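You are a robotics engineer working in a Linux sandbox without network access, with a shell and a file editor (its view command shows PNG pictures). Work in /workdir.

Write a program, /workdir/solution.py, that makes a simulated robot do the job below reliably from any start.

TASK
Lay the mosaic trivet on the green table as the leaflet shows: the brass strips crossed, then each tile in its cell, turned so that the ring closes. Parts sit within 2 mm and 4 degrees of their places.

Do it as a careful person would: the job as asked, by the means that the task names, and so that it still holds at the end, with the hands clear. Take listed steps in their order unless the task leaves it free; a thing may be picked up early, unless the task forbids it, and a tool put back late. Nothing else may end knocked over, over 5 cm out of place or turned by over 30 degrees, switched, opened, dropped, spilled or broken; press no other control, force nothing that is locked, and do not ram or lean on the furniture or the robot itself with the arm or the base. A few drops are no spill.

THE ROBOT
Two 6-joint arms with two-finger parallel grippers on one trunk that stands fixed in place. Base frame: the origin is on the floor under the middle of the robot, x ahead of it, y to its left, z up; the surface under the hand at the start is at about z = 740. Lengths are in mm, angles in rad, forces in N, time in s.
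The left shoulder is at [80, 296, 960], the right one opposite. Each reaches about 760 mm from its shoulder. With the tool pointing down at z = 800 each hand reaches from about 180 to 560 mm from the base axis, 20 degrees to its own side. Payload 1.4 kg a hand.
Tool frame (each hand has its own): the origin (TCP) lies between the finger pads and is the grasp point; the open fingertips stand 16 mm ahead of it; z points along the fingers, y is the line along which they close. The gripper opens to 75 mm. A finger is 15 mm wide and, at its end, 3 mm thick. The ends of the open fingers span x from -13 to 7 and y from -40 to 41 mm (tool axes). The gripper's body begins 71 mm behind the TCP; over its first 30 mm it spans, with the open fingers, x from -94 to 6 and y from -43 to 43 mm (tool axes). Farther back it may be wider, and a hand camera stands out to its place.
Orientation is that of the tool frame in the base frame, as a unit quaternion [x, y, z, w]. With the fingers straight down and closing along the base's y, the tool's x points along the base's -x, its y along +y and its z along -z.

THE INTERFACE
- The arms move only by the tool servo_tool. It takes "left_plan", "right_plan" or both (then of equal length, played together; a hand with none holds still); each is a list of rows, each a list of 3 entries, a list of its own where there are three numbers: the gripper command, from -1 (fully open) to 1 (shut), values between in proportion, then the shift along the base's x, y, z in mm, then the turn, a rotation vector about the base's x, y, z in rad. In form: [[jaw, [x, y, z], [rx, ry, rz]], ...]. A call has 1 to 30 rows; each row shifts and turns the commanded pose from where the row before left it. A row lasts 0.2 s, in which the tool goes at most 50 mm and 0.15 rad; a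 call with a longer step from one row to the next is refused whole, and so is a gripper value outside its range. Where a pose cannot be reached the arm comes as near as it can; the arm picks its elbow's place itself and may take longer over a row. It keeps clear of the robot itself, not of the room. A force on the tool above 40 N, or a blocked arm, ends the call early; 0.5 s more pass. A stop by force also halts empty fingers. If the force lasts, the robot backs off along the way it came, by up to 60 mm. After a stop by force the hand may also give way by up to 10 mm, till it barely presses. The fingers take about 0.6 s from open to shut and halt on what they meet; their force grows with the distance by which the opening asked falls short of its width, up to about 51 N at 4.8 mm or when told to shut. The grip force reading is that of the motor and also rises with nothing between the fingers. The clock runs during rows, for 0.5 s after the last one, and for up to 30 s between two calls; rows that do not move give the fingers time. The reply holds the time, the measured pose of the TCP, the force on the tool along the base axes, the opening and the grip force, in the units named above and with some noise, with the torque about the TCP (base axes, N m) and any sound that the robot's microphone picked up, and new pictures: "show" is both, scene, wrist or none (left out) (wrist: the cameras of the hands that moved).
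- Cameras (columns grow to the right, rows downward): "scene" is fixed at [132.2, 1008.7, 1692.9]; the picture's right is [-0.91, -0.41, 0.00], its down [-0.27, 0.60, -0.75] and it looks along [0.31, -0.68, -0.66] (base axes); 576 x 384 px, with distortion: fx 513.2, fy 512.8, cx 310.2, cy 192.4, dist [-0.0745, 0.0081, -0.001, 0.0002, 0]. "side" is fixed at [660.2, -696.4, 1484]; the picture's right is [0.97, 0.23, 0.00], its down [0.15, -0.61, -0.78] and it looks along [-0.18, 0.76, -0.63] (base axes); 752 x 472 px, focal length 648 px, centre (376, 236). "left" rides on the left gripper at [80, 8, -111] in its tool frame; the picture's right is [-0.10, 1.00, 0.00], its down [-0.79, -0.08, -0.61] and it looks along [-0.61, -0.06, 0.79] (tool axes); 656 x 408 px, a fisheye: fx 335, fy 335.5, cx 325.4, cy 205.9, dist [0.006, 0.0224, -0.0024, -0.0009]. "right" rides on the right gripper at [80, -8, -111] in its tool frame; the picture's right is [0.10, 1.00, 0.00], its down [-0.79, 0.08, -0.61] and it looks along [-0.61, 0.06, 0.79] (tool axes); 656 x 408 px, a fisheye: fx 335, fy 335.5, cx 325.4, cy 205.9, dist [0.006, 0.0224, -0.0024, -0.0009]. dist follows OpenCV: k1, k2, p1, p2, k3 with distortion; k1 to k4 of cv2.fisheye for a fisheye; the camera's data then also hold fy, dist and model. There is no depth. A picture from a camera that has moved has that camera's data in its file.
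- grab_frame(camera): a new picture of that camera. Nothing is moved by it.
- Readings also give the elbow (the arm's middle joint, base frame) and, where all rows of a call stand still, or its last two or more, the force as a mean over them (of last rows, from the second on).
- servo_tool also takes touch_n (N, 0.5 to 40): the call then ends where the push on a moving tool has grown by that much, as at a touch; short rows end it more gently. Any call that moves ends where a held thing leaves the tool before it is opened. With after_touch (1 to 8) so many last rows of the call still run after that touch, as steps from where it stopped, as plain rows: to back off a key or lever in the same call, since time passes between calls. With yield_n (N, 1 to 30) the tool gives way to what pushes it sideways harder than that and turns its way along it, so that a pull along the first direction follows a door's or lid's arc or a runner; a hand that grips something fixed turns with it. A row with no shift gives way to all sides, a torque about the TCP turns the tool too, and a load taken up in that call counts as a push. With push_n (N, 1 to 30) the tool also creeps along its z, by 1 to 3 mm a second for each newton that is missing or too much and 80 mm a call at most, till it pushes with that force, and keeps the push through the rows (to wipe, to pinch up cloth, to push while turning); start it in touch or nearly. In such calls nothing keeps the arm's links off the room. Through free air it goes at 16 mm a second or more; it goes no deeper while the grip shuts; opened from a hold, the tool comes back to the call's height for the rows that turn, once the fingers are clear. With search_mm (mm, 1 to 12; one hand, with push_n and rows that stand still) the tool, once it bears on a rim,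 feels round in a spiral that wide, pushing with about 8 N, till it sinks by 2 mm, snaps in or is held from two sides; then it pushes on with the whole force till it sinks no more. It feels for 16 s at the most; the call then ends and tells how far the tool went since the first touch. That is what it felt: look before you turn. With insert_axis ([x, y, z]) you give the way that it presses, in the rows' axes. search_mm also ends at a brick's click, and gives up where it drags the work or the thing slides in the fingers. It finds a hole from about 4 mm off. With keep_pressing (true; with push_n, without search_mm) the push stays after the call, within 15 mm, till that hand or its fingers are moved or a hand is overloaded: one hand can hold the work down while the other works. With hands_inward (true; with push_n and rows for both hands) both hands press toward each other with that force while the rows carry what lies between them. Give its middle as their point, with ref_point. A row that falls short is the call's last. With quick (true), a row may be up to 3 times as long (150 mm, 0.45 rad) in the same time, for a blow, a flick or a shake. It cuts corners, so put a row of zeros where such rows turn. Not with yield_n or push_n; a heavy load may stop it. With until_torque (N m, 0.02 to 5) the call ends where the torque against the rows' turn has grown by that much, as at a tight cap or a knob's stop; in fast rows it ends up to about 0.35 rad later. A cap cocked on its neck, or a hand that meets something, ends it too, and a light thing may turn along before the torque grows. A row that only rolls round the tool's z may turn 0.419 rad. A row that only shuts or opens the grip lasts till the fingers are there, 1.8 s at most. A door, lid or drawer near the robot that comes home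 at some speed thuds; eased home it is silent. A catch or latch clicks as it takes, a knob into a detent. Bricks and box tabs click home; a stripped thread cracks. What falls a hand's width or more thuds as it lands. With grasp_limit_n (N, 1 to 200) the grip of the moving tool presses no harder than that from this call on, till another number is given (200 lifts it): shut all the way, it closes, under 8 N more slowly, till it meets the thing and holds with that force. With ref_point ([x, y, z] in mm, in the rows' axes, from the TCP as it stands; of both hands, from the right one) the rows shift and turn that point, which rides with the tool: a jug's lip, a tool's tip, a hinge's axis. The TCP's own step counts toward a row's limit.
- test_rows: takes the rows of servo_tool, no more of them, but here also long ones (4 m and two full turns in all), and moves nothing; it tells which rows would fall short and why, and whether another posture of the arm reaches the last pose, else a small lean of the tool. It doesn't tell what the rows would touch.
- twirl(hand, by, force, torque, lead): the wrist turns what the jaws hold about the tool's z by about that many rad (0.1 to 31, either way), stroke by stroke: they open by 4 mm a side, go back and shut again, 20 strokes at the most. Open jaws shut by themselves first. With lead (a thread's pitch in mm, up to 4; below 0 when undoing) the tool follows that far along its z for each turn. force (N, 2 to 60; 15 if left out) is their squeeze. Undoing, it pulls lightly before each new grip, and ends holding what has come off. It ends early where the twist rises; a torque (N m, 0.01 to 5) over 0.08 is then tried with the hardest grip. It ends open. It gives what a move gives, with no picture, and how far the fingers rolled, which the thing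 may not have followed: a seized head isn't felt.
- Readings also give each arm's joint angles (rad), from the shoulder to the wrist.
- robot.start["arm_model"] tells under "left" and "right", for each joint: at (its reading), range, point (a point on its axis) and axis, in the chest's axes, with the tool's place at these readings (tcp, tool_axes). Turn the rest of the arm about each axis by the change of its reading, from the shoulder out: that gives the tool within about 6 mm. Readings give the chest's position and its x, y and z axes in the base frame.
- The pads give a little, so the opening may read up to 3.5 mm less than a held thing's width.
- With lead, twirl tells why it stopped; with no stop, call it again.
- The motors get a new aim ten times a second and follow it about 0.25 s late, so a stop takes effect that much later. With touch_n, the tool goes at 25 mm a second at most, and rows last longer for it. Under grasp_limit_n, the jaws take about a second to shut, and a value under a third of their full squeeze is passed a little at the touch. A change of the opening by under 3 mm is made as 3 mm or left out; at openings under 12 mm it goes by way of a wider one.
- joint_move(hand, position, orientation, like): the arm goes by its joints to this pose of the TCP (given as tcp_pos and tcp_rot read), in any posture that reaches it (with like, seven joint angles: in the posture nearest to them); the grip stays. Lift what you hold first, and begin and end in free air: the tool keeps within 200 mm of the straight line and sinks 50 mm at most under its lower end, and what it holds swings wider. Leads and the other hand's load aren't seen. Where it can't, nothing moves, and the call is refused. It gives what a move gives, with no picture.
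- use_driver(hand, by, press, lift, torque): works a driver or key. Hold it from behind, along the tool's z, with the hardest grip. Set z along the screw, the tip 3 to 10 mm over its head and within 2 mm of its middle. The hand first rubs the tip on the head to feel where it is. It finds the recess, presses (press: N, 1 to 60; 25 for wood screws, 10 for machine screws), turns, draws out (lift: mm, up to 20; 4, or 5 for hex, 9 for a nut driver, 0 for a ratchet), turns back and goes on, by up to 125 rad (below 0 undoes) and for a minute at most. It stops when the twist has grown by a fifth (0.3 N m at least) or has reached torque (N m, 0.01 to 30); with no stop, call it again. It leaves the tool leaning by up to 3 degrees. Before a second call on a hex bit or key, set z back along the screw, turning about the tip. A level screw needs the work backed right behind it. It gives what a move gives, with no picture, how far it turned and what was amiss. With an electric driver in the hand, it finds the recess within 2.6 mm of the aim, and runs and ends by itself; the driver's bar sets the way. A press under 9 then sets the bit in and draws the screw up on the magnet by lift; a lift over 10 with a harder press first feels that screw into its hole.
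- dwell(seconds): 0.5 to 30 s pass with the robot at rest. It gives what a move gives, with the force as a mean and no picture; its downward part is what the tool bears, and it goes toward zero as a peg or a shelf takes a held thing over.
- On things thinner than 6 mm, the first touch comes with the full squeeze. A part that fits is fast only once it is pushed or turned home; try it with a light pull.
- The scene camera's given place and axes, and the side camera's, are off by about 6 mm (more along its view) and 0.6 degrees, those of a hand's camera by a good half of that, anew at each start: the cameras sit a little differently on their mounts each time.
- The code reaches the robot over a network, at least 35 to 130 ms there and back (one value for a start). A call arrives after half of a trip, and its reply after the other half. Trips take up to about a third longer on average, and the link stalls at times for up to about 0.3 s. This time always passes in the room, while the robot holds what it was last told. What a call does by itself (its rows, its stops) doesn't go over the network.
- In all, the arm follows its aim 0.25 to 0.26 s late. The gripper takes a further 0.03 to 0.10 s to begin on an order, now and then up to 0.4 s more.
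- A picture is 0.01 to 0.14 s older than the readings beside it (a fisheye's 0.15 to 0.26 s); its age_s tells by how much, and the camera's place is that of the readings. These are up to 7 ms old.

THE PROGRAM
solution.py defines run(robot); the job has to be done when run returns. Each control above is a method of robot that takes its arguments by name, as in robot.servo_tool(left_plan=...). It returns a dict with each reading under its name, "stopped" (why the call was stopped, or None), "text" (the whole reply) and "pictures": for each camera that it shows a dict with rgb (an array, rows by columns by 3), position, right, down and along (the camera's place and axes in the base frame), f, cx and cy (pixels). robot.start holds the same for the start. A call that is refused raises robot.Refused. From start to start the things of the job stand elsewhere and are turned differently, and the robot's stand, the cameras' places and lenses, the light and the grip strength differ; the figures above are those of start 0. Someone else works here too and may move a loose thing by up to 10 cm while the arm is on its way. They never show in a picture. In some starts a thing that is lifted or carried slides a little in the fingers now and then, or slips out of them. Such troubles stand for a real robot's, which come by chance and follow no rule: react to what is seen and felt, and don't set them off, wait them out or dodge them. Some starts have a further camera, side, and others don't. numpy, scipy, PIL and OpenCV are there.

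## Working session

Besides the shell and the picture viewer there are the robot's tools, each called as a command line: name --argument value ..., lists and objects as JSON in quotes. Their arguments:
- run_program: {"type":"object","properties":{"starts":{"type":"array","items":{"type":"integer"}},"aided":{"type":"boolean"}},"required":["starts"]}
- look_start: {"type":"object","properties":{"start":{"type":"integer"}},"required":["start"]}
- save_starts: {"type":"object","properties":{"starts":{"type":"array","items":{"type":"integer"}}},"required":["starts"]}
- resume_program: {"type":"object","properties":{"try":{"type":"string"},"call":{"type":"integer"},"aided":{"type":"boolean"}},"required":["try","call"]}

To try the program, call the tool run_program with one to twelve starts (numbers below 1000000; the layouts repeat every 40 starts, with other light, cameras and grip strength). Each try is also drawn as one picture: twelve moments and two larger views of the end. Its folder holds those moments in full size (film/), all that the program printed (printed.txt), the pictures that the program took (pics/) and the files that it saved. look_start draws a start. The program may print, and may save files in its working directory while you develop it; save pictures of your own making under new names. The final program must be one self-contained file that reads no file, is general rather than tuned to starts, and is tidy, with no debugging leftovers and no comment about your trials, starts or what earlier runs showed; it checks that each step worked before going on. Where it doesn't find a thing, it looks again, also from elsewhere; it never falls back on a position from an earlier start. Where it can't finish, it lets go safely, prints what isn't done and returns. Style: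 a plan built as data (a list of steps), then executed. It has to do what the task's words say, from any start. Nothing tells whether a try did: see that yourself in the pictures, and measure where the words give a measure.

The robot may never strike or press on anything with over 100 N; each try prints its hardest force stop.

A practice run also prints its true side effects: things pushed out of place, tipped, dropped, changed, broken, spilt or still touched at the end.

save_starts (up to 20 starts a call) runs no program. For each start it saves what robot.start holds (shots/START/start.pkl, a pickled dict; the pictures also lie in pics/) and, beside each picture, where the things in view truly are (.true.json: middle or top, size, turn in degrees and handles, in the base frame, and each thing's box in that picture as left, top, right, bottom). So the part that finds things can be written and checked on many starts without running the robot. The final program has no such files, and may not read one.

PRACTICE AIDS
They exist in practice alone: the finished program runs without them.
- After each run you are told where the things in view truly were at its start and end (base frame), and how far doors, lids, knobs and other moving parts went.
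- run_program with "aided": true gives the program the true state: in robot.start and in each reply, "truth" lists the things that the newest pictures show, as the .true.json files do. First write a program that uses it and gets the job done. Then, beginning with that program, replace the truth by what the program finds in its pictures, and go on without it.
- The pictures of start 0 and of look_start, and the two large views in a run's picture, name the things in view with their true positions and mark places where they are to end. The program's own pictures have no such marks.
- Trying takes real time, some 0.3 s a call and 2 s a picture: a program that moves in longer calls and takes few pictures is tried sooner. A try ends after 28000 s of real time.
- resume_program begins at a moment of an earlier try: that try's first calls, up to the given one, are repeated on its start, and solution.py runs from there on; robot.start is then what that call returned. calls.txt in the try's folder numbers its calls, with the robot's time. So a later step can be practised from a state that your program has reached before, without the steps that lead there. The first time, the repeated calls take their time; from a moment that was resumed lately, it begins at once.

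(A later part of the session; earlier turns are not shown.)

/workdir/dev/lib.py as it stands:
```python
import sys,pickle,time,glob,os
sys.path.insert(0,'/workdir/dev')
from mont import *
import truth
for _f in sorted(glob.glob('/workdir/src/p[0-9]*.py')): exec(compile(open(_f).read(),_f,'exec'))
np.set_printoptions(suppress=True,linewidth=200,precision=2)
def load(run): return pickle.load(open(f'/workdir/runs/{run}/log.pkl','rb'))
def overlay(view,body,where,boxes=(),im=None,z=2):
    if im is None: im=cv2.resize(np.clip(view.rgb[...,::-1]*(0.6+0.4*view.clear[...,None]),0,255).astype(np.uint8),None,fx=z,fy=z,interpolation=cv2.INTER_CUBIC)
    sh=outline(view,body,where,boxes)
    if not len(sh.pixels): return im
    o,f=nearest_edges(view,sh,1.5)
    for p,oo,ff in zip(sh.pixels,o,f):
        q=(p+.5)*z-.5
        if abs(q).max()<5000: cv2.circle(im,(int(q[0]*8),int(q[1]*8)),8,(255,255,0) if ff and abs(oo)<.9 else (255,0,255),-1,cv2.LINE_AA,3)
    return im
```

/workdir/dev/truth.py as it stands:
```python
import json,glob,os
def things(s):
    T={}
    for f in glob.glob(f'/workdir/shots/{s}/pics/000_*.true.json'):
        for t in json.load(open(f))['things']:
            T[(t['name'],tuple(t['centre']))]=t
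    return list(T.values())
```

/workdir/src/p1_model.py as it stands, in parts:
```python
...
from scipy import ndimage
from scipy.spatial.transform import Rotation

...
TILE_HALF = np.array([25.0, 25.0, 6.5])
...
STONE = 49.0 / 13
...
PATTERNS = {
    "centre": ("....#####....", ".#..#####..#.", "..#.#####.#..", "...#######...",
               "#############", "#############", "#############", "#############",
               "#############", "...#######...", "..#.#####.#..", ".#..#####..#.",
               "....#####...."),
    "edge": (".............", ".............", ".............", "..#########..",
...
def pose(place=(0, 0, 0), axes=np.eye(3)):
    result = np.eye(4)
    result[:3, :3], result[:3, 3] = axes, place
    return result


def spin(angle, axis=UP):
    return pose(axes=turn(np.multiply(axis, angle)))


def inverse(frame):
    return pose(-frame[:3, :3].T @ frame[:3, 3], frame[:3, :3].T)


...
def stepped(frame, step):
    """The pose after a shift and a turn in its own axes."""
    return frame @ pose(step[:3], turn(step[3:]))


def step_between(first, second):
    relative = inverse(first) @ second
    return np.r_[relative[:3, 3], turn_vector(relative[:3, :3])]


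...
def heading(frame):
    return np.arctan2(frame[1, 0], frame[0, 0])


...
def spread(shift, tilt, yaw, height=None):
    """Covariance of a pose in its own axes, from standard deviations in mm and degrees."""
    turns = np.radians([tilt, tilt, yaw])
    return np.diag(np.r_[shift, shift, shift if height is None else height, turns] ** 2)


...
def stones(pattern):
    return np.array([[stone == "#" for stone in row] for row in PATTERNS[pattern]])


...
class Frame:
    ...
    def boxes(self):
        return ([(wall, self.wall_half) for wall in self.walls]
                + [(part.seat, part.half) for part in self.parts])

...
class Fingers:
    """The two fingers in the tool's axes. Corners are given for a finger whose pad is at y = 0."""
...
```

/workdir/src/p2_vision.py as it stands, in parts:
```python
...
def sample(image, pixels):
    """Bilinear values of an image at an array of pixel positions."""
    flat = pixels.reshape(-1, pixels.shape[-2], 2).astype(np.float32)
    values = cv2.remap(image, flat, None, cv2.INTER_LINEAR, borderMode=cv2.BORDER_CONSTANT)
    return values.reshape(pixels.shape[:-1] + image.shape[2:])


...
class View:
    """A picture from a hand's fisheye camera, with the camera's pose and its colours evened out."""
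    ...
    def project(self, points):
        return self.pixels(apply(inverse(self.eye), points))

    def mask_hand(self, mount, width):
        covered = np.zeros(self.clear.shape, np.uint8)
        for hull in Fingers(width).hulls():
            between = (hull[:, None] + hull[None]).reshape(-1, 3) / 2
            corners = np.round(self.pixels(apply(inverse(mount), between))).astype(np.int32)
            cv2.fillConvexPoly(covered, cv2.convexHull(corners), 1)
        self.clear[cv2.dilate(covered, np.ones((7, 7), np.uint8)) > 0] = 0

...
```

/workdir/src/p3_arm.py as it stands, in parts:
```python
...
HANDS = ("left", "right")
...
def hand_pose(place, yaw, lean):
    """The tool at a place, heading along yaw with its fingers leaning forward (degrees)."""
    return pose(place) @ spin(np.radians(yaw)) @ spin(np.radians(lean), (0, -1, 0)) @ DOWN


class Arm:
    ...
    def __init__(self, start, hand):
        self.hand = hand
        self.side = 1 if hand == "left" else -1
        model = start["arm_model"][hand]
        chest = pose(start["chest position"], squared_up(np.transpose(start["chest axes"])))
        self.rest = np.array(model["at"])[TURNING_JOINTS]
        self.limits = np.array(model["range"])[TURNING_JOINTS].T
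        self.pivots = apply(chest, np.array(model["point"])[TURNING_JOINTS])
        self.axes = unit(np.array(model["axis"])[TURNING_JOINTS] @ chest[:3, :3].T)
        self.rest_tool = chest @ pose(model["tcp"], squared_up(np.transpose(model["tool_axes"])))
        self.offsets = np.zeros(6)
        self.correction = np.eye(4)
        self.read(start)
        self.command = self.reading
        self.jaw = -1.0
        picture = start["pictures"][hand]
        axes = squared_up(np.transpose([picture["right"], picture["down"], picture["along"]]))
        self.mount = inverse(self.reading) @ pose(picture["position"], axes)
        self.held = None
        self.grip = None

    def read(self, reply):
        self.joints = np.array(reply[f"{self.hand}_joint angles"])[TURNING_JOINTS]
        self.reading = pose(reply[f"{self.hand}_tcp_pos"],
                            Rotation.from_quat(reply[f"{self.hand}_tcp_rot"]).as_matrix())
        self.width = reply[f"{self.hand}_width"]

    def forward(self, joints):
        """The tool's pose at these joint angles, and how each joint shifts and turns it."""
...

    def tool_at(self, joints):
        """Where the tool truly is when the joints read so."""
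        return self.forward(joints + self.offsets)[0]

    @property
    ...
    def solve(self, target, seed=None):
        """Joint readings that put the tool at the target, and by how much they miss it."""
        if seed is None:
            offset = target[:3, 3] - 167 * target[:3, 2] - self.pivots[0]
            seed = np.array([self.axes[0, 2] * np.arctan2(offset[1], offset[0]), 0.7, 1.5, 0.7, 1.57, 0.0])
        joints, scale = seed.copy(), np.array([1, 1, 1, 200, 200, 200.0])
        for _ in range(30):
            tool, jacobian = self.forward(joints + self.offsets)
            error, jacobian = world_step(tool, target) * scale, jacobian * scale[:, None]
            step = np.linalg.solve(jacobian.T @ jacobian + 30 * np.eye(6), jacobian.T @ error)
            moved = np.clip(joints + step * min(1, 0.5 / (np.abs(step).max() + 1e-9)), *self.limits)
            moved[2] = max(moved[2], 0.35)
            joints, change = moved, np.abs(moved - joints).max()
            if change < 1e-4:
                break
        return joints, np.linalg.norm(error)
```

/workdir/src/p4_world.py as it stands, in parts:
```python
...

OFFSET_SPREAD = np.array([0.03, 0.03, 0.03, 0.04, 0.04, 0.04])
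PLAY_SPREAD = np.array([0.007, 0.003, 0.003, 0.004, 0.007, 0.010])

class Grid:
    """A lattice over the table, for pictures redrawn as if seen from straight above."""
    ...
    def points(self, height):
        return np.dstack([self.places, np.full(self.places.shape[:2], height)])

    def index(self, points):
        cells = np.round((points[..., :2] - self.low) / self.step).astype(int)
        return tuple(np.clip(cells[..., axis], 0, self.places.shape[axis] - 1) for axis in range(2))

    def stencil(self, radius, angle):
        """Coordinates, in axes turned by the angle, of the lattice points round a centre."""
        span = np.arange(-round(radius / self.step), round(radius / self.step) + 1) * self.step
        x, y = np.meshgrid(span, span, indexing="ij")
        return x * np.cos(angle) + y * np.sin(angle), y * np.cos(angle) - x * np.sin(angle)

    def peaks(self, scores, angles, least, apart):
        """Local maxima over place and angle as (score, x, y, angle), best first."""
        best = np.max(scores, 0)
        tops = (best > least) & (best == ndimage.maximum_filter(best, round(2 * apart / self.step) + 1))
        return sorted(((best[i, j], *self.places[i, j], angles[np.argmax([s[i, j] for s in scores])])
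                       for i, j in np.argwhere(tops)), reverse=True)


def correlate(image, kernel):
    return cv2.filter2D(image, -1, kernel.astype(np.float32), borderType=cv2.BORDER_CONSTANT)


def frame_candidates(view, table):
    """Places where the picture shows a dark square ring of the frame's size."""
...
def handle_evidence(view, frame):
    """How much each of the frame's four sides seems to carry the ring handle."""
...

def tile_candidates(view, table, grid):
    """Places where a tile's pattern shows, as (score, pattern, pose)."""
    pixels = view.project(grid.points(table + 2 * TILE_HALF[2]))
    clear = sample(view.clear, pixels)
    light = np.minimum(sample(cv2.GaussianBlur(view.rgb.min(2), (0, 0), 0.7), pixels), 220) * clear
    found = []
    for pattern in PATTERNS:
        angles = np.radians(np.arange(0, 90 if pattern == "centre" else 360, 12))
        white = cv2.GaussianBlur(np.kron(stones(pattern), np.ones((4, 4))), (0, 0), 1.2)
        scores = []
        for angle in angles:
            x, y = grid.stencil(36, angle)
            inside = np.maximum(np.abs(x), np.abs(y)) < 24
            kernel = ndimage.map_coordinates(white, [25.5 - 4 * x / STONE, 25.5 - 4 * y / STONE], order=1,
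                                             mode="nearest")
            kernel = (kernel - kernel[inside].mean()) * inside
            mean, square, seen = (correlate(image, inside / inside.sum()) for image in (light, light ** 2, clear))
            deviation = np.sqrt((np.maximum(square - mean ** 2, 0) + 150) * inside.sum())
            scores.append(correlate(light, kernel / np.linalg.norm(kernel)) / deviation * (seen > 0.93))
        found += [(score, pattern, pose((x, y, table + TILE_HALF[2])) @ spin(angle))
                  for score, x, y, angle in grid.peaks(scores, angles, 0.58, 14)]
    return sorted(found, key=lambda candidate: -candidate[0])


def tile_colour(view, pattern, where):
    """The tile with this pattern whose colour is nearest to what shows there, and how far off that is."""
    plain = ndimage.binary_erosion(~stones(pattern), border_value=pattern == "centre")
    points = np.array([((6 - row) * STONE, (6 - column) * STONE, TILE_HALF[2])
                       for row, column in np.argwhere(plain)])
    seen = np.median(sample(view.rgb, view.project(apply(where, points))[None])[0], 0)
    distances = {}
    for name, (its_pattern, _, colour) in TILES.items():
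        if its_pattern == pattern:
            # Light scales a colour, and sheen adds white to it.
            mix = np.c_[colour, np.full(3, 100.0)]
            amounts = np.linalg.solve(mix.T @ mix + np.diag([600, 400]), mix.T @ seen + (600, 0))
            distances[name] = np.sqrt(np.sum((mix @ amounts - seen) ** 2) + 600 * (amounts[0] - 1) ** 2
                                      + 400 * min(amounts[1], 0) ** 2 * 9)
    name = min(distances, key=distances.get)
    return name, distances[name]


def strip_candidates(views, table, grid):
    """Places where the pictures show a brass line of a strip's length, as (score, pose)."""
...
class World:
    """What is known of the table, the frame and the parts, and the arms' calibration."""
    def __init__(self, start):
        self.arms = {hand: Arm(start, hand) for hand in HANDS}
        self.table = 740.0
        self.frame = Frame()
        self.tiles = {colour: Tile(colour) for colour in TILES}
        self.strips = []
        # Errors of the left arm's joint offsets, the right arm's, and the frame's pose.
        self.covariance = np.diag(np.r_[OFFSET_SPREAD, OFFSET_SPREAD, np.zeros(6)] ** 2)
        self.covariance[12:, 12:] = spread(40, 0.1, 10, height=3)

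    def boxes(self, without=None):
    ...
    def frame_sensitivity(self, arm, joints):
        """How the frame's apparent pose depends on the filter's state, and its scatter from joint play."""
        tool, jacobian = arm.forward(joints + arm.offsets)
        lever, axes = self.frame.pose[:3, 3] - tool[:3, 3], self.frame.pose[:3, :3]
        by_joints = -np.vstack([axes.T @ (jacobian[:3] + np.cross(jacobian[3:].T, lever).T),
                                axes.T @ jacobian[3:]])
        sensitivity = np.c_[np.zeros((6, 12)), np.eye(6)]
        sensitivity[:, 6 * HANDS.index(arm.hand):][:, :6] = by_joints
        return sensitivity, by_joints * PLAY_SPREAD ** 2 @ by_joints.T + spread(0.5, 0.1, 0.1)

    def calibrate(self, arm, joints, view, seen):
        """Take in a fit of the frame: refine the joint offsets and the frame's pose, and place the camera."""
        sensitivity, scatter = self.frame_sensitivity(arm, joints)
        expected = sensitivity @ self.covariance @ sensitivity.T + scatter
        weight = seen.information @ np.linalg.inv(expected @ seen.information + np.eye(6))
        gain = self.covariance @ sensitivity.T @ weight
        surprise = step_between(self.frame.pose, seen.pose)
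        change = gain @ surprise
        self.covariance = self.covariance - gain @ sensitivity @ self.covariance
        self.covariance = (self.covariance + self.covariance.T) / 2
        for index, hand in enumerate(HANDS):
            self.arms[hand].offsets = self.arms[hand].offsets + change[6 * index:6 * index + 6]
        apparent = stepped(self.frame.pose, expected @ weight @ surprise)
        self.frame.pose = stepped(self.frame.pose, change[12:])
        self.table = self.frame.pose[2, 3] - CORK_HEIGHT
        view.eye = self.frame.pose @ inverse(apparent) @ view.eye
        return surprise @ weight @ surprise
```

```bash
cd /workdir; python3 - <<'EOF'
s=open('src/p3_arm.py').read()
s=s.replace("""        self.offsets = np.zeros(6)
""","""        self.errors = np.zeros(9)
""")
s=s.replace('''    def tool_at(self, joints):
        """Where the tool truly is when the joints read so."""
        return self.forward(joints + self.offsets)[0]
''','''    def calibrated(self, joints):
        """The same for joints that read so, given the errors of their zeros and of the arm's foot."""
        tool, jacobian = self.forward(joints + self.errors[:6])
        return pose(self.errors[6:]) @ tool, jacobian

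    def tool_at(self, joints):
        return self.calibrated(joints)[0]
''')
s=s.replace("tool, jacobian = self.forward(joints + self.offsets)\n            error","tool, jacobian = self.calibrated(joints)\n            error")
open('src/p3_arm.py','w').write(s)
s=open('src/p4_world.py').read()
s=s.replace("OFFSET_SPREAD = np.array([0.03, 0.03, 0.03, 0.04, 0.04, 0.04])","ZERO_SPREAD = np.array([0.015, 0.03, 0.04, 0.06, 0.025, 0.045])")
s=s.replace("PLAY_SPREAD = np.array([0.007, 0.003, 0.003, 0.004, 0.007, 0.010])","PLAY_SPREAD = np.array([0.005, 0.003, 0.004, 0.004, 0.005, 0.007])")
s=s.replace('''        # Errors of the left arm's joint offsets, the right arm's, and the frame's pose.
        self.covariance = np.diag(np.r_[OFFSET_SPREAD, OFFSET_SPREAD, np.zeros(6)] ** 2)
        self.covariance[12:, 12:] = spread(40, 0.1, 10, height=3)
''','''        self.covariance = self.first_covariance()

    def first_covariance(self):
        """Doubt about each arm's errors and the frame's pose. Mid-table, a tool's place reads nearly true."""
        blocks = []
        for arm in self.arms.values():
            jacobian = arm.calibrated(arm.solve(hand_pose((450, 260 * arm.side, 860), 0, 0))[0])[1]
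            causes = np.diag(np.r_[ZERO_SPREAD, 5, 5, 5])
            causes[6:, :6] = -jacobian[:3] * ZERO_SPREAD
            blocks.append(causes @ causes.T)
        return block_diag(*blocks, spread(40, 0.1, 10, height=2))
''')
s=s.replace("tool, jacobian = arm.forward(joints + arm.offsets)","tool, jacobian = arm.calibrated(joints)")
s=s.replace('''        sensitivity = np.c_[np.zeros((6, 12)), np.eye(6)]
        sensitivity[:, 6 * HANDS.index(arm.hand):][:, :6] = by_joints
''','''        by_arm = np.c_[by_joints, np.vstack([-axes.T, np.zeros((3, 3))])]
        sensitivity = np.hstack([by_arm * (hand == arm.hand) for hand in HANDS] + [np.eye(6)])
''')
s=s.replace("self.arms[hand].offsets = self.arms[hand].offsets + change[6 * index:6 * index + 6]","self.arms[hand].errors = self.arms[hand].errors + change[9 * index:9 * index + 9]").replace("change[12:]","change[18:]")
a=s.index("def tile_candidates");b=s.index("def tile_colour")
s=s[:a]+'''def tile_candidates(view, table, grid, patterns=PATTERNS):
    """Places where a tile's pattern shows, as (score, pattern, pose)."""
    pixels = view.project(grid.points(table + 2 * TILE_HALF[2]))
    clear = sample(view.clear, pixels)
    light = np.minimum(sample(cv2.GaussianBlur(view.rgb.min(2), (0, 0), 0.8), pixels), 220) * clear
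    scores, angles = {pattern: [] for pattern in patterns}, {pattern: [] for pattern in patterns}
    for angle in np.radians(np.arange(0, 90, 15)):
        x, y = grid.stencil(35, angle)
        inside = np.maximum(np.abs(x), np.abs(y)) < 24
        mean, square, seen = (correlate(image, inside / inside.sum()) for image in (light, light ** 2, clear))
        scale = (seen > 0.9) / np.sqrt((np.maximum(square - mean ** 2, 0) + 150) * inside.sum())
        for pattern in patterns:
            white = cv2.GaussianBlur(np.kron(stones(pattern), np.ones((4, 4))), (0, 0), 1.5)
            kernel = ndimage.map_coordinates(white, 25.5 - 4 * np.array([x, y]) / STONE, order=1, mode="nearest")
            kernel = (kernel - kernel[inside].mean()) * inside
            for quarter in range(1 if pattern == "centre" else 4):
                scores[pattern].append(correlate(light, np.rot90(kernel, quarter) / np.linalg.norm(kernel)) * scale)
                angles[pattern].append(angle + quarter * np.pi / 2)
    found = [(score, pattern, pose((x, y, table + TILE_HALF[2])) @ spin(angle)) for pattern in patterns
             for score, x, y, angle in grid.peaks(scores[pattern], angles[pattern], 0.66, 14)]
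    return sorted(found, key=lambda candidate: -candidate[0])


'''+s[b:]
open('src/p4_world.py','w').write(s)
s=open('src/p1_model.py').read().replace("from scipy.spatial","from scipy.linalg import block_diag\nfrom scipy.spatial");open('src/p1_model.py','w').write(s)
EOF
cat > dev/sv.py <<'EOF'
from lib import *
def survey(s,verbose=True):
    fn=f'/tmp/sv{s}.pkl'
    log=load(f'009_start{s}');W=World(log[0][2]);shots=[]
    for l in log[1:]:
        for h in HANDS:
            a=W.arms[h];a.read(l[2]);shots.append((a,a.joints,View(l[2]['pictures'][h],a.mount)))
    for a in W.arms.values():
        fs=[fit(v,Fingers(75.05),np.eye(4),spread(3.5,.3,.3)) for b,q,v in shots if b is a]
        a.mount=inverse(stepped(np.eye(4),np.median([step_between(np.eye(4),f.pose) for f in fs],0)))@a.mount
    C=[]
    for a,q,v in shots:
        v.mask_hand(a.mount,75);v.eye=a.tool_at(q)@a.mount;C.append(frame_candidates(v,740))
    order=np.argsort([-c[0][0] if c else 0 for c in C]);rel={};ev=0;eyes=[v.eye for a,q,v in shots]
    for rnd in range(2):
      W.covariance=W.first_covariance()
      for i in order:
        a,q,v=shots[i];old=eyes[i];v.eye=a.tool_at(q)@a.mount;f=None
        if W.frame.pose is not None:
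            H,S=W.frame_sensitivity(a,q);f=fit(v,W.frame,W.frame.pose,H@W.covariance@H.T+S if rnd==0 else 4*S);how='pred'
        if (f is None or f.support<.7) and C[i]:
            sc,x,y,an=C[i][0];seed=v.eye@inverse(old)@pose((x,y,752))@spin(an)
            f=fit(v,W.frame,seed,spread(6,3,3,12));how='tmpl'
            if W.frame.pose is None: W.frame.pose=pose((x,y,752))@spin(an)
        chi=-1
        if f.support>.7 and f.visible>.25: chi=W.calibrate(a,q,v,f);rel[i]=inverse(W.frame.pose)@v.eye;ev=ev+handle_evidence(v,W.frame.pose)
        if verbose: print(s,i,a.hand,how,np.round(C[i][0][0],2) if C[i] else 0,'sup %.2f vis %.2f chi %.1f'%(f.support,f.visible,chi))
    for i,(a,q,v) in enumerate(shots): v.eye=W.frame.pose@rel[i] if i in rel else a.tool_at(q)@a.mount
    sc=np.r_[[1000]*6,1,1,1]
    print(s,W.frame.pose[:3,3].round(1),np.degrees(heading(W.frame.pose)).round(1),len(rel),ev.round(),(W.arms['left'].errors*sc).round(),(W.arms['right'].errors*sc).round())
    W.rel=rel;return W,shots,log
EOF
cat > dev/t2.py <<'EOF'
from sv import *
ALL={}
for s in (0,7,19,20,26,5,12,16,23,25):
    W,shots,log=survey(s,False);ALL[s]=(W,shots)
    t0=time.time();res={}
    for i,(a,q,v) in enumerate(shots):
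        c=v.eye[:3,3];g=Grid(2.5,c[:2]-[130,300],c[:2]+[380,300])
        for sc,pat,P in tile_candidates(v,W.table,g)[:12]:
            name,d=tile_colour(v,pat,P)
            if d>35 or any(j==i and np.linalg.norm(f.pose[:2,3]-P[:2,3])<40 for L in res.values() for j,_,_,f in L): continue
            f=fit(v,W.tiles[name],P,spread(2.5,1,5,3),W.boxes())
            if f.support>.6: res.setdefault(name,[]).append((i,sc,d,f))
    t1=time.time()
    print('  tiles',round(t1-t0,1),{n:(len(L),round(float(np.ptp([x[3].pose[:2,3] for x in L],axis=0).max()))) for n,L in res.items()})
    C=strip_candidates([v for a,q,v in shots],W.table,Grid(2,(150,-600),(820,500)))
    print('  strips',round(time.time()-t1,1),[(round(float(sc),2),*P[:2,3].round().tolist(),round(np.degrees(heading(P)))) for sc,P in C[:9]])
    for a,q,v in shots: v.cache={}
    pickle.dump((W,shots,res,C),open(f'/tmp/sv{s}.pkl','wb'));del ALL[s]
EOF
cd dev; python3 t2.py
```

```text
0 [530.4 109.1 751.6] -0.3 9 [119.   3.  -4. -63.] [ 0. 17. -2. -1. -7. -6.  1.  4.  8.] [ -0.   2. -16.  32.  15.  13.   3.  -0.  -3.]
  tiles 8.4 {'black': (3, 4), 'brown': (2, 8), 'purple': (2, 2), 'orange': (3, 6), 'yellow': (3, 2), 'blue': (2, 1), 'green': (2, 2), 'red': (2, 7), 'teal': (1, 0)}
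  strips 3.8 [(0.9, 510.0, -24.0, 0), (0.86, 492.0, 488.0, 0), (0.85, 510.0, -60.0, 3), (0.76, 346.0, 488.0, 0), (0.71, 160.0, -346.0, -81), (0.66, 512.0, -96.0, 3), (0.59, 158.0, 348.0, 84), (0.58, 510.0, -132.0, 3), (0.54, 684.0, 486.0, -3)]
7 [524.5 -88.4 751.6] -0.9 9 [ 60.  -6. -27. -14.] [ 15.   5. -14.  23.   7.  12.   4.   9.  -3.] [ 22.  77.  -7. -31. -31. -23.  -1. -17.  32.]
  tiles 6.9 {'purple': (5, 6), 'black': (2, 9), 'green': (3, 3), 'brown': (4, 6), 'red': (4, 8), 'orange': (3, 1), 'blue': (2, 7), 'teal': (2, 2), 'yellow': (2, 8)}
  strips 2.8 [(0.89, 156.0, 352.0, 87), (0.83, 496.0, -210.0, 0), (0.8, 484.0, -420.0, 0), (0.79, 460.0, -336.0, 0), (0.65, 462.0, -374.0, 0), (0.52, 318.0, 438.0, 45), (0.44, 422.0, 438.0, -45), (0.43, 278.0, 440.0, 45), (0.37, 316.0, 396.0, -48)]
19 [529.4 -90.9 751.7] -0.1 9 [ 94. -12. -10. -49.] [-13.   3. -10.  11. -39. -66.   2.   1.  -2.] [ -2.  15.   1.   9.   9. -50.   1.   2.   7.]
  tiles 6.2 {'purple': (2, 5), 'blue': (4, 10), 'teal': (2, 2), 'green': (3, 4), 'orange': (3, 4), 'yellow': (4, 2), 'red': (4, 4), 'brown': (2, 3), 'black': (2, 3)}
  strips 2.6 [(1.13, 442.0, -290.0, -3), (1.03, 436.0, -326.0, -3), (1.02, 444.0, -254.0, -3), (0.98, 158.0, 350.0, 84), (0.73, 362.0, -212.0, -3), (0.67, 156.0, -382.0, -90), (0.46, 162.0, -520.0, -90), (0.45, 614.0, 302.0, -3), (0.38, 454.0, 180.0, 0)]
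20 [482.1   8.  751.9] -0.1 10 [161. -22.  -5. -24.] [  6.  18.   4. 106.  36. -21.  26.  -6.   2.] [ -3.  12. -28.   5.  16. -15.  -5.   2.  -0.]
  tiles 5.7 {'green': (4, 13), 'teal': (2, 3), 'brown': (2, 1), 'orange': (3, 3), 'red': (4, 1), 'blue': (2, 2), 'black': (2, 3), 'yellow': (2, 0), 'purple': (1, 0)}
  strips 2.5 [(0.93, 370.0, -142.0, 42), (0.92, 498.0, -246.0, 9), (0.87, 492.0, -210.0, 9), (0.81, 428.0, -310.0, 3), (0.52, 296.0, 438.0, -45), (0.47, 356.0, 438.0, 48), (0.43, 248.0, 442.0, 45), (0.41, 592.0, 286.0, -63), (0.38, 300.0, 478.0, -42)]
26 [480.3   9.2 751.8] -0.0 10 [177.  -1.  -6. -19.] [-15.  12. -56. -56. -18. -24. -27.  -2.  -4.] [ -7.  20. -31.  29.  10.  67.  -2.   2.   2.]
  tiles 6.3 {'brown': (4, 18), 'green': (2, 3), 'orange': (3, 5), 'black': (3, 7), 'red': (4, 10), 'yellow': (5, 8), 'purple': (2, 2), 'teal': (2, 1), 'blue': (2, 8)}
  strips 3.3 [(0.95, 476.0, -294.0, 0), (0.91, 458.0, -258.0, 0), (0.81, 254.0, -70.0, 72), (0.64, 482.0, -186.0, 0), (0.39, 574.0, 260.0, 0), (0.34, 270.0, 430.0, 0), (0.31, 752.0, -134.0, -21), (0.31, 310.0, 456.0, 0), (0.29, 318.0, 438.0, 45)]
5 [479.6   6.9 751.9] 0.1 9 [184.  41.  -1. -32.] [ -1.   2.   0.  39.  -6. -40.   9.  -2.  -1.] [ -6.   9. -50.  -7. -10.   4. -14.  -1.  -6.]
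  tiles 6.5 {'orange': (4, 8), 'green': (3, 2), 'teal': (2, 3), 'black': (3, 5), 'brown': (4, 2), 'red': (4, 8), 'purple': (2, 2), 'blue': (2, 7), 'yellow': (4, 9)}
  strips 2.9 [(0.82, 450.0, -232.0, 0), (0.69, 428.0, -198.0, -3), (0.65, 430.0, -126.0, 0), (0.62, 424.0, -164.0, 0), (0.44, 524.0, 268.0, -90), (0.39, 332.0, 438.0, -48), (0.37, 286.0, 440.0, -45), (0.34, 240.0, 438.0, 48), (0.32, 434.0, 440.0, -48)]
12 [478.7 108.8 751.9] -0.1 8 [ 94.  -9.  -6. -16.] [-1. -3. -4. -2.  2. 74. -3.  3. -0.] [ -7.  -6. -40.   2.  -9.  20. -11.  -1. -11.]
  tiles 9.5 {'green': (4, 4), 'brown': (3, 9), 'purple': (1, 0), 'teal': (4, 5), 'black': (2, 9), 'orange': (2, 1), 'blue': (3, 3), 'yellow': (4, 4), 'red': (2, 3)}
  strips 2.5 [(0.63, 386.0, -152.0, 15), (0.61, 350.0, -48.0, 15), (0.59, 372.0, -118.0, 15), (0.53, 358.0, -84.0, 15), (0.52, 452.0, 486.0, 6), (0.51, 218.0, 488.0, 0), (0.45, 532.0, 290.0, -27), (0.36, 628.0, 486.0, 9), (0.3, 810.0, 136.0, -87)]
16 [481.4 -41.9 751.5] -0.2 10 [164. -39.  -7.  -4.] [ -3.  16.  -8.  23.  10. -53.   5.  -3.   5.] [  3.   4.  -1.  33.  13. -46.   7.   1.   1.]
  tiles 7.2 {'red': (3, 9), 'purple': (4, 2), 'green': (5, 3), 'blue': (3, 3), 'yellow': (3, 2), 'orange': (2, 1), 'brown': (2, 1), 'teal': (1, 0), 'black': (1, 0)}
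  strips 3.3 [(0.9, 410.0, -244.0, 12), (0.89, 420.0, -278.0, 15), (0.85, 428.0, -314.0, 15), (0.81, 404.0, -208.0, 12), (0.55, 548.0, 308.0, -42), (0.54, 312.0, 442.0, -45), (0.51, 266.0, 442.0, -45), (0.46, 224.0, 444.0, 45), (0.4, 370.0, 438.0, 48)]
23 [477.8   7.2 751.7] -0.6 10 [155.  73.  -6. -37.] [  4.  22. -12.  27. -18. -20.   6.   5.   6.] [ 14.  24. -33.  38.  40. -45.  -1.   2.   2.]
  tiles 7.4 {'purple': (2, 5), 'orange': (4, 4), 'black': (2, 4), 'yellow': (3, 2), 'green': (3, 2), 'red': (4, 8), 'brown': (3, 2), 'blue': (2, 3), 'teal': (1, 0)}
  strips 2.6 [(0.57, 406.0, -208.0, 12), (0.52, 418.0, -242.0, 12), (0.42, 394.0, -176.0, 9), (0.42, 516.0, 210.0, 84), (0.42, 390.0, -142.0, 12), (0.38, 248.0, 444.0, 45), (0.38, 364.0, 398.0, 9), (0.35, 350.0, 438.0, -45), (0.34, 296.0, 440.0, -48)]
25 [480.4   7.7 751.8] -0.3 9 [138. -15.  -2.  -5.] [  3.   5.  18. -30.  11. -29.  -1.  -3.   8.] [  7.   6. -37. -30.  40.  24. -18.   2.  -4.]
  tiles 5.9 {'red': (3, 9), 'orange': (3, 5), 'green': (2, 3), 'black': (3, 4), 'brown': (5, 2), 'yellow': (2, 1), 'purple': (2, 2), 'blue': (2, 7), 'teal': (1, 0)}
  strips 2.5 [(0.83, 480.0, -216.0, 0), (0.76, 482.0, -182.0, 0), (0.66, 480.0, -144.0, 0), (0.64, 486.0, -110.0, -3), (0.48, 284.0, 438.0, -48), (0.47, 328.0, 440.0, -45), (0.44, 520.0, 282.0, 27), (0.42, 236.0, 440.0, 45), (0.36, 388.0, 438.0, 48)]
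```

```bash
cd /workdir; ls; ls src dev; wc -l src/* dev/*; cat src/p1_model.py
```

```text
dev
pics
runs
shots
solution.py
src
start0
view
dev:
base.py
cal.pkl
cal2.pkl
cam.py
ex1.py
ex2.py
ex3.py
ex4.py
ex5.py
ex6.py
fing.pkl
fing.py
fing2.py
fit0.py
fit1.pkl
fit1.py
lib.py
mont.py
poses005.pkl
sv.py
t.py
t2.py
truth.py

src:
p1_model.py
p2_vision.py
p3_arm.py
p4_world.py
   297 src/p1_model.py
   180 src/p2_vision.py
    84 src/p3_arm.py
   195 src/p4_world.py
    67 dev/base.py
   116 dev/cal.pkl
   109 dev/cal2.pkl
    38 dev/cam.py
    26 dev/ex1.py
    30 dev/ex2.py
    14 dev/ex3.py
    20 dev/ex4.py
    38 dev/ex5.py
    17 dev/ex6.py
    26 dev/fing.pkl
    26 dev/fing.py
    62 dev/fing2.py
    86 dev/fit0.py
    48 dev/fit1.pkl
    44 dev/fit1.py
    16 dev/lib.py
    28 dev/mont.py
     6 dev/poses005.pkl
    31 dev/sv.py
    25 dev/t.py
    18 dev/t2.py
     7 dev/truth.py
  1654 total
"""Lay the mosaic trivet: cross the brass strips in the frame, then set the nine tiles.

The hand cameras do all the seeing. Models of the frame, the parts and the fingers are
fitted to the edges in their pictures, and the frame doubles as the target on which the
arms are calibrated. Lengths are in mm and angles in rad unless a name says otherwise.
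"""
from collections import namedtuple
from itertools import product

import cv2
import numpy as np
from scipy import ndimage
from scipy.linalg import block_diag
from scipy.spatial.transform import Rotation

# ---------------------------------------------------------------------------- the job

# Places are given in the frame's axes: origin in the middle of the cork, x to the handle.
PITCH = 54.0
CORK_HEIGHT = 12.0
WALL_HEIGHT = 10.0
WALL_INNER, WALL_OUTER = 80.0, 89.0
HANDLE_MIDDLE, HANDLE_RADIUS = 118.0, 20.0
TILE_HALF = np.array([25.0, 25.0, 6.5])
STRIP_HALF = np.array([83.5, 1.5, 5.0])
STONE = 49.0 / 13

# The white stones of each pattern; the top row lies toward the tile's x, the left toward its y.
PATTERNS = {
    "centre": ("....#####....", ".#..#####..#.", "..#.#####.#..", "...#######...",
               "#############", "#############", "#############", "#############",
               "#############", "...#######...", "..#.#####.#..", ".#..#####..#.",
               "....#####...."),
    "edge": (".............", ".............", ".............", "..#########..",
             "#############", "#############", "##.........##", ".............",
             "......#......", "......#......", "......#......", ".....###.....",
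             ".....###....."),
    "corner": (".............", ".............", ".............", ".............",
               ".............", "##...........", "###..........", "####.........",
               ".####........", "..####.......", "...####......", "....####.....",
               ".....###....."),
}
CELLS = {"centre": (0, 0), "edge": (1, 0), "corner": (1, -1)}

# Each tile's pattern, the quarter turns that take it to its cell, and its colour.
TILES = {
    "black": ("centre", 0, (48, 48, 52)),
    "orange": ("edge", 0, (215, 115, 45)),
    "red": ("edge", 1, (185, 55, 50)),
    "purple": ("edge", 2, (110, 65, 145)),
    "teal": ("edge", 3, (50, 150, 150)),
    "green": ("corner", 0, (75, 150, 65)),
    "blue": ("corner", 1, (70, 100, 175)),
    "yellow": ("corner", 2, (215, 180, 55)),
    "brown": ("corner", 3, (112, 72, 52)),
}
TABLE_COLOUR = np.array([140.0, 165.0, 135.0])

# ---------------------------------------------------------------------------- poses

UP = np.array([0.0, 0.0, 1.0])


def turn(vector):
    return cv2.Rodrigues(np.asarray(vector, float))[0]


def turn_vector(matrix):
    return Rotation.from_matrix(matrix).as_rotvec()


def pose(place=(0, 0, 0), axes=np.eye(3)):
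    result = np.eye(4)
    result[:3, :3], result[:3, 3] = axes, place
    return result


def spin(angle, axis=UP):
    return pose(axes=turn(np.multiply(axis, angle)))


def inverse(frame):
    return pose(-frame[:3, :3].T @ frame[:3, 3], frame[:3, :3].T)


def apply(frame, points):
    return np.asarray(points, float) @ frame[:3, :3].T + frame[:3, 3]


def stepped(frame, step):
    """The pose after a shift and a turn in its own axes."""
    return frame @ pose(step[:3], turn(step[3:]))


def step_between(first, second):
    relative = inverse(first) @ second
    return np.r_[relative[:3, 3], turn_vector(relative[:3, :3])]


def world_step(first, second):
    """The shift and the turn, in the base's axes, from one pose to another."""
    return np.r_[second[:3, 3] - first[:3, 3], turn_vector(second[:3, :3] @ first[:3, :3].T)]


def heading(frame):
    return np.arctan2(frame[1, 0], frame[0, 0])


def unit(vectors):
    return vectors / np.maximum(np.linalg.norm(vectors, axis=-1, keepdims=True), 1e-9)


def squared_up(axes):
    left, _, right = np.linalg.svd(np.asarray(axes, float))
    return left @ right


def spread(shift, tilt, yaw, height=None):
    """Covariance of a pose in its own axes, from standard deviations in mm and degrees."""
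    turns = np.radians([tilt, tilt, yaw])
    return np.diag(np.r_[shift, shift, shift if height is None else height, turns] ** 2)


def in_axes(covariance, axes):
    """A pose's covariance, rewritten for other axes (the columns of the given matrix)."""
    both = np.kron(np.eye(2), axes)
    return both.T @ covariance @ both


# ---------------------------------------------------------------------------- outlines

# Points on edges, each with the edge's direction, a direction to the side that the named
# look belongs to, and a weight.
Edges = namedtuple("Edges", "points along inward looks weights")


def edge_line(start, end, inward, look, count, weight=1.0):
    start, end = np.asarray(start, float), np.asarray(end, float)
    share = (np.arange(count)[:, None] + 0.5) / count
    return Edges(start + (end - start) * share, np.tile(unit(end - start), (count, 1)),
                 np.tile(inward, (count, 1)), np.full(count, look), np.full(count, weight))


def joined(edge_sets):
    return Edges(*(np.concatenate(field) for field in zip(*edge_sets)))


def chosen(edges, keep):
    return Edges(*(field[keep] for field in edges))


def carried(edges, frame):
    axes = frame[:3, :3].T
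    return edges._replace(points=apply(frame, edges.points), along=edges.along @ axes,
                          inward=edges.inward @ axes)


def box_outline(half, eye, look, counts, chamfer, weights=(1, 1, 1)):
    """The silhouette, seen from eye, of a box whose top edges are chamfered."""
    lines = []
    axes = np.eye(3)
    for axis, first, second in product(range(3), (-1, 1), (-1, 1)):
        faces = [axes[(axis + 1) % 3] * first, axes[(axis + 2) % 3] * second]
        middle = (faces[0] + faces[1]) * half
        facing = [face @ (eye - middle) for face in faces]
        if (facing[0] > 0) == (facing[1] > 0):
            continue
        seen, hidden = faces if facing[0] > 0 else faces[::-1]
        if middle[2] > 0:
            middle = middle - chamfer * (seen if sum(facing) > 0 else hidden)
        reach = axes[axis] * (half[axis] - 0.7)
        lines.append(edge_line(middle - reach, middle + reach, -hidden, look, counts[axis],
                               weights[axis]))
    return joined(lines)


def stones(pattern):
    return np.array([[stone == "#" for stone in row] for row in PATTERNS[pattern]])


def pattern_edges(pattern):
    """The borders between white and coloured stones."""
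    white = stones(pattern)
    lines = []
    for (row, column), (down, right) in product(np.argwhere(white), ((0, 1), (1, 0), (0, -1), (-1, 0))):
        if 0 <= row + down < 13 and 0 <= column + right < 13 and not white[row + down, column + right]:
            middle = np.array([(6 - row - down / 2) * STONE, (6 - column - right / 2) * STONE, TILE_HALF[2]])
            reach = np.array([right, -down, 0]) * STONE / 2
            lines.append(edge_line(middle - reach, middle + reach, (down, right, 0), "white", 1))
    return joined(lines)


PATTERN_EDGES = {pattern: pattern_edges(pattern) for pattern in PATTERNS}


def hidden_by(boxes, eye, points):
    """Which points lie behind any of the boxes (pose, half size), as seen from eye."""
    hidden = np.zeros(len(points), bool)
    for frame, half in boxes:
        local = inverse(frame)
        start = apply(local, eye)
        way = apply(local, points) - start + 1e-9
        low, high = (-half - start) / way, (half - start) / way
        enter, leave = np.minimum(low, high).max(1), np.maximum(low, high).min(1)
        hidden |= (enter < leave) & (leave > 0) & (enter < 1 - 1.0 / np.linalg.norm(way, axis=1))
    return hidden


class Tile:
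    half = TILE_HALF

    def __init__(self, colour):
        self.name = f"{colour} tile"
        self.colour = colour
        self.pattern, quarters, _ = TILES[colour]
        cell = np.multiply(CELLS[self.pattern], PITCH)
        self.home = spin(quarters * np.pi / 2) @ pose((*cell, TILE_HALF[2]))
        self.pose = None
        self.seat = None

    def edges(self, eye):
        look = "dark" if self.colour == "black" else self.colour
        outline = box_outline(self.half, eye, look, (12, 12, 3), 0.6)
        return joined([outline, PATTERN_EDGES[self.pattern]]) if eye[2] > self.half[2] else outline


class Strip:
    """A brass strip. Its x runs along it and its z points to the notched side."""
    half = STRIP_HALF
    name = "brass strip"

    def __init__(self, where):
        self.pose = where
        self.seat = None
        self.notch_evidence = 0.0

    def edges(self, eye):
        return box_outline(self.half, eye, "brass", (36, 2, 3), 0.8, (1, 3, 2))


class Frame:
    """The trivet's frame, with whatever has been seated in it."""
    wall_half = np.array([(WALL_OUTER - WALL_INNER) / 2, WALL_OUTER, WALL_HEIGHT / 2])
    walls = [spin(quarter * np.pi / 2) @ pose(((WALL_OUTER + WALL_INNER) / 2, 0, WALL_HEIGHT / 2))
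             for quarter in range(4)]

    def __init__(self):
        self.pose = None
        self.parts = []

    def boxes(self):
        return ([(wall, self.wall_half) for wall in self.walls]
                + [(part.seat, part.half) for part in self.parts])

    def edges(self, eye):
        found = []
        for wall in self.walls:
            edges = box_outline(self.wall_half, apply(inverse(wall), eye), "dark", (0, 44, 0), 0.9)
            outer, sideways = edges.points[:, 0] > 0, np.abs(edges.points[:, 1])
            at_handle = (wall is self.walls[0]) & (sideways < HANDLE_RADIUS)
            keep = np.where(outer, (edges.points[:, 2] > 0) & ~at_handle,
                            (sideways < WALL_INNER - 3) & (np.abs(sideways - PITCH / 2) > 4))
            found.append(carried(chosen(edges, keep), wall))
        found += [carried(PATTERN_EDGES[part.pattern], part.seat)
                  for part in self.parts if isinstance(part, Tile)]
        edges = joined(found)
        return chosen(edges, ~hidden_by(self.boxes(), eye, edges.points))


class Fingers:
    """The two fingers in the tool's axes. Corners are given for a finger whose pad is at y = 0."""
    tip_inner, tip_outer, tip_far = (6.3, 0, 16), (6.3, 2.6, 16), (-5.3, 0, 16)
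    waist, shoulder, heel = (6.3, 7.45, -11.3), (6.4, 23.7, -50.6), (-54.8, 1.8, -39.5)

    def __init__(self, width):
        self.width = width

    def mirrored(self, points):
        one = np.asarray(points, float) + (0, self.width / 2, 0)
        return one, one * (1, -1, 1)

    def edges(self, eye):
        one = joined([edge_line((6.3, 0.9, 15.8), (6.3, 1.9, 15.8), -UP, "dark", 1, 3.0),
                      edge_line(self.tip_outer, self.waist, (0, -1, 0), "dark", 12),
                      chosen(edge_line(self.waist, self.shoulder, (0, -1, 0), "dark", 16), slice(1, 13)),
                      chosen(edge_line(self.tip_far, self.heel, (0, 1, 0), "dark", 24), slice(1, 20))])
        one = carried(one, pose((0, self.width / 2, 0)))
        return joined([one, carried(one, np.diag([1.0, -1.0, 1.0, 1.0]))])

    def hulls(self):
        """Convex pieces that together cover the fingers and the gripper's body."""
        tip = [self.tip_inner, self.tip_outer, self.tip_far, self.waist, (6.3, 0, -11), (-30, 0, -11)]
        root = [self.waist, (6.3, 0, -11), (-30, 0, -11), self.shoulder, (7, 26, -62), (7, 0, -62),
                (-75, 0, -62)]
        body = list(product((-94, 8), np.linspace(-60, 60, 9), (-100, -59)))
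        return [*self.mirrored(tip), *self.mirrored(root), np.array(body)]
```

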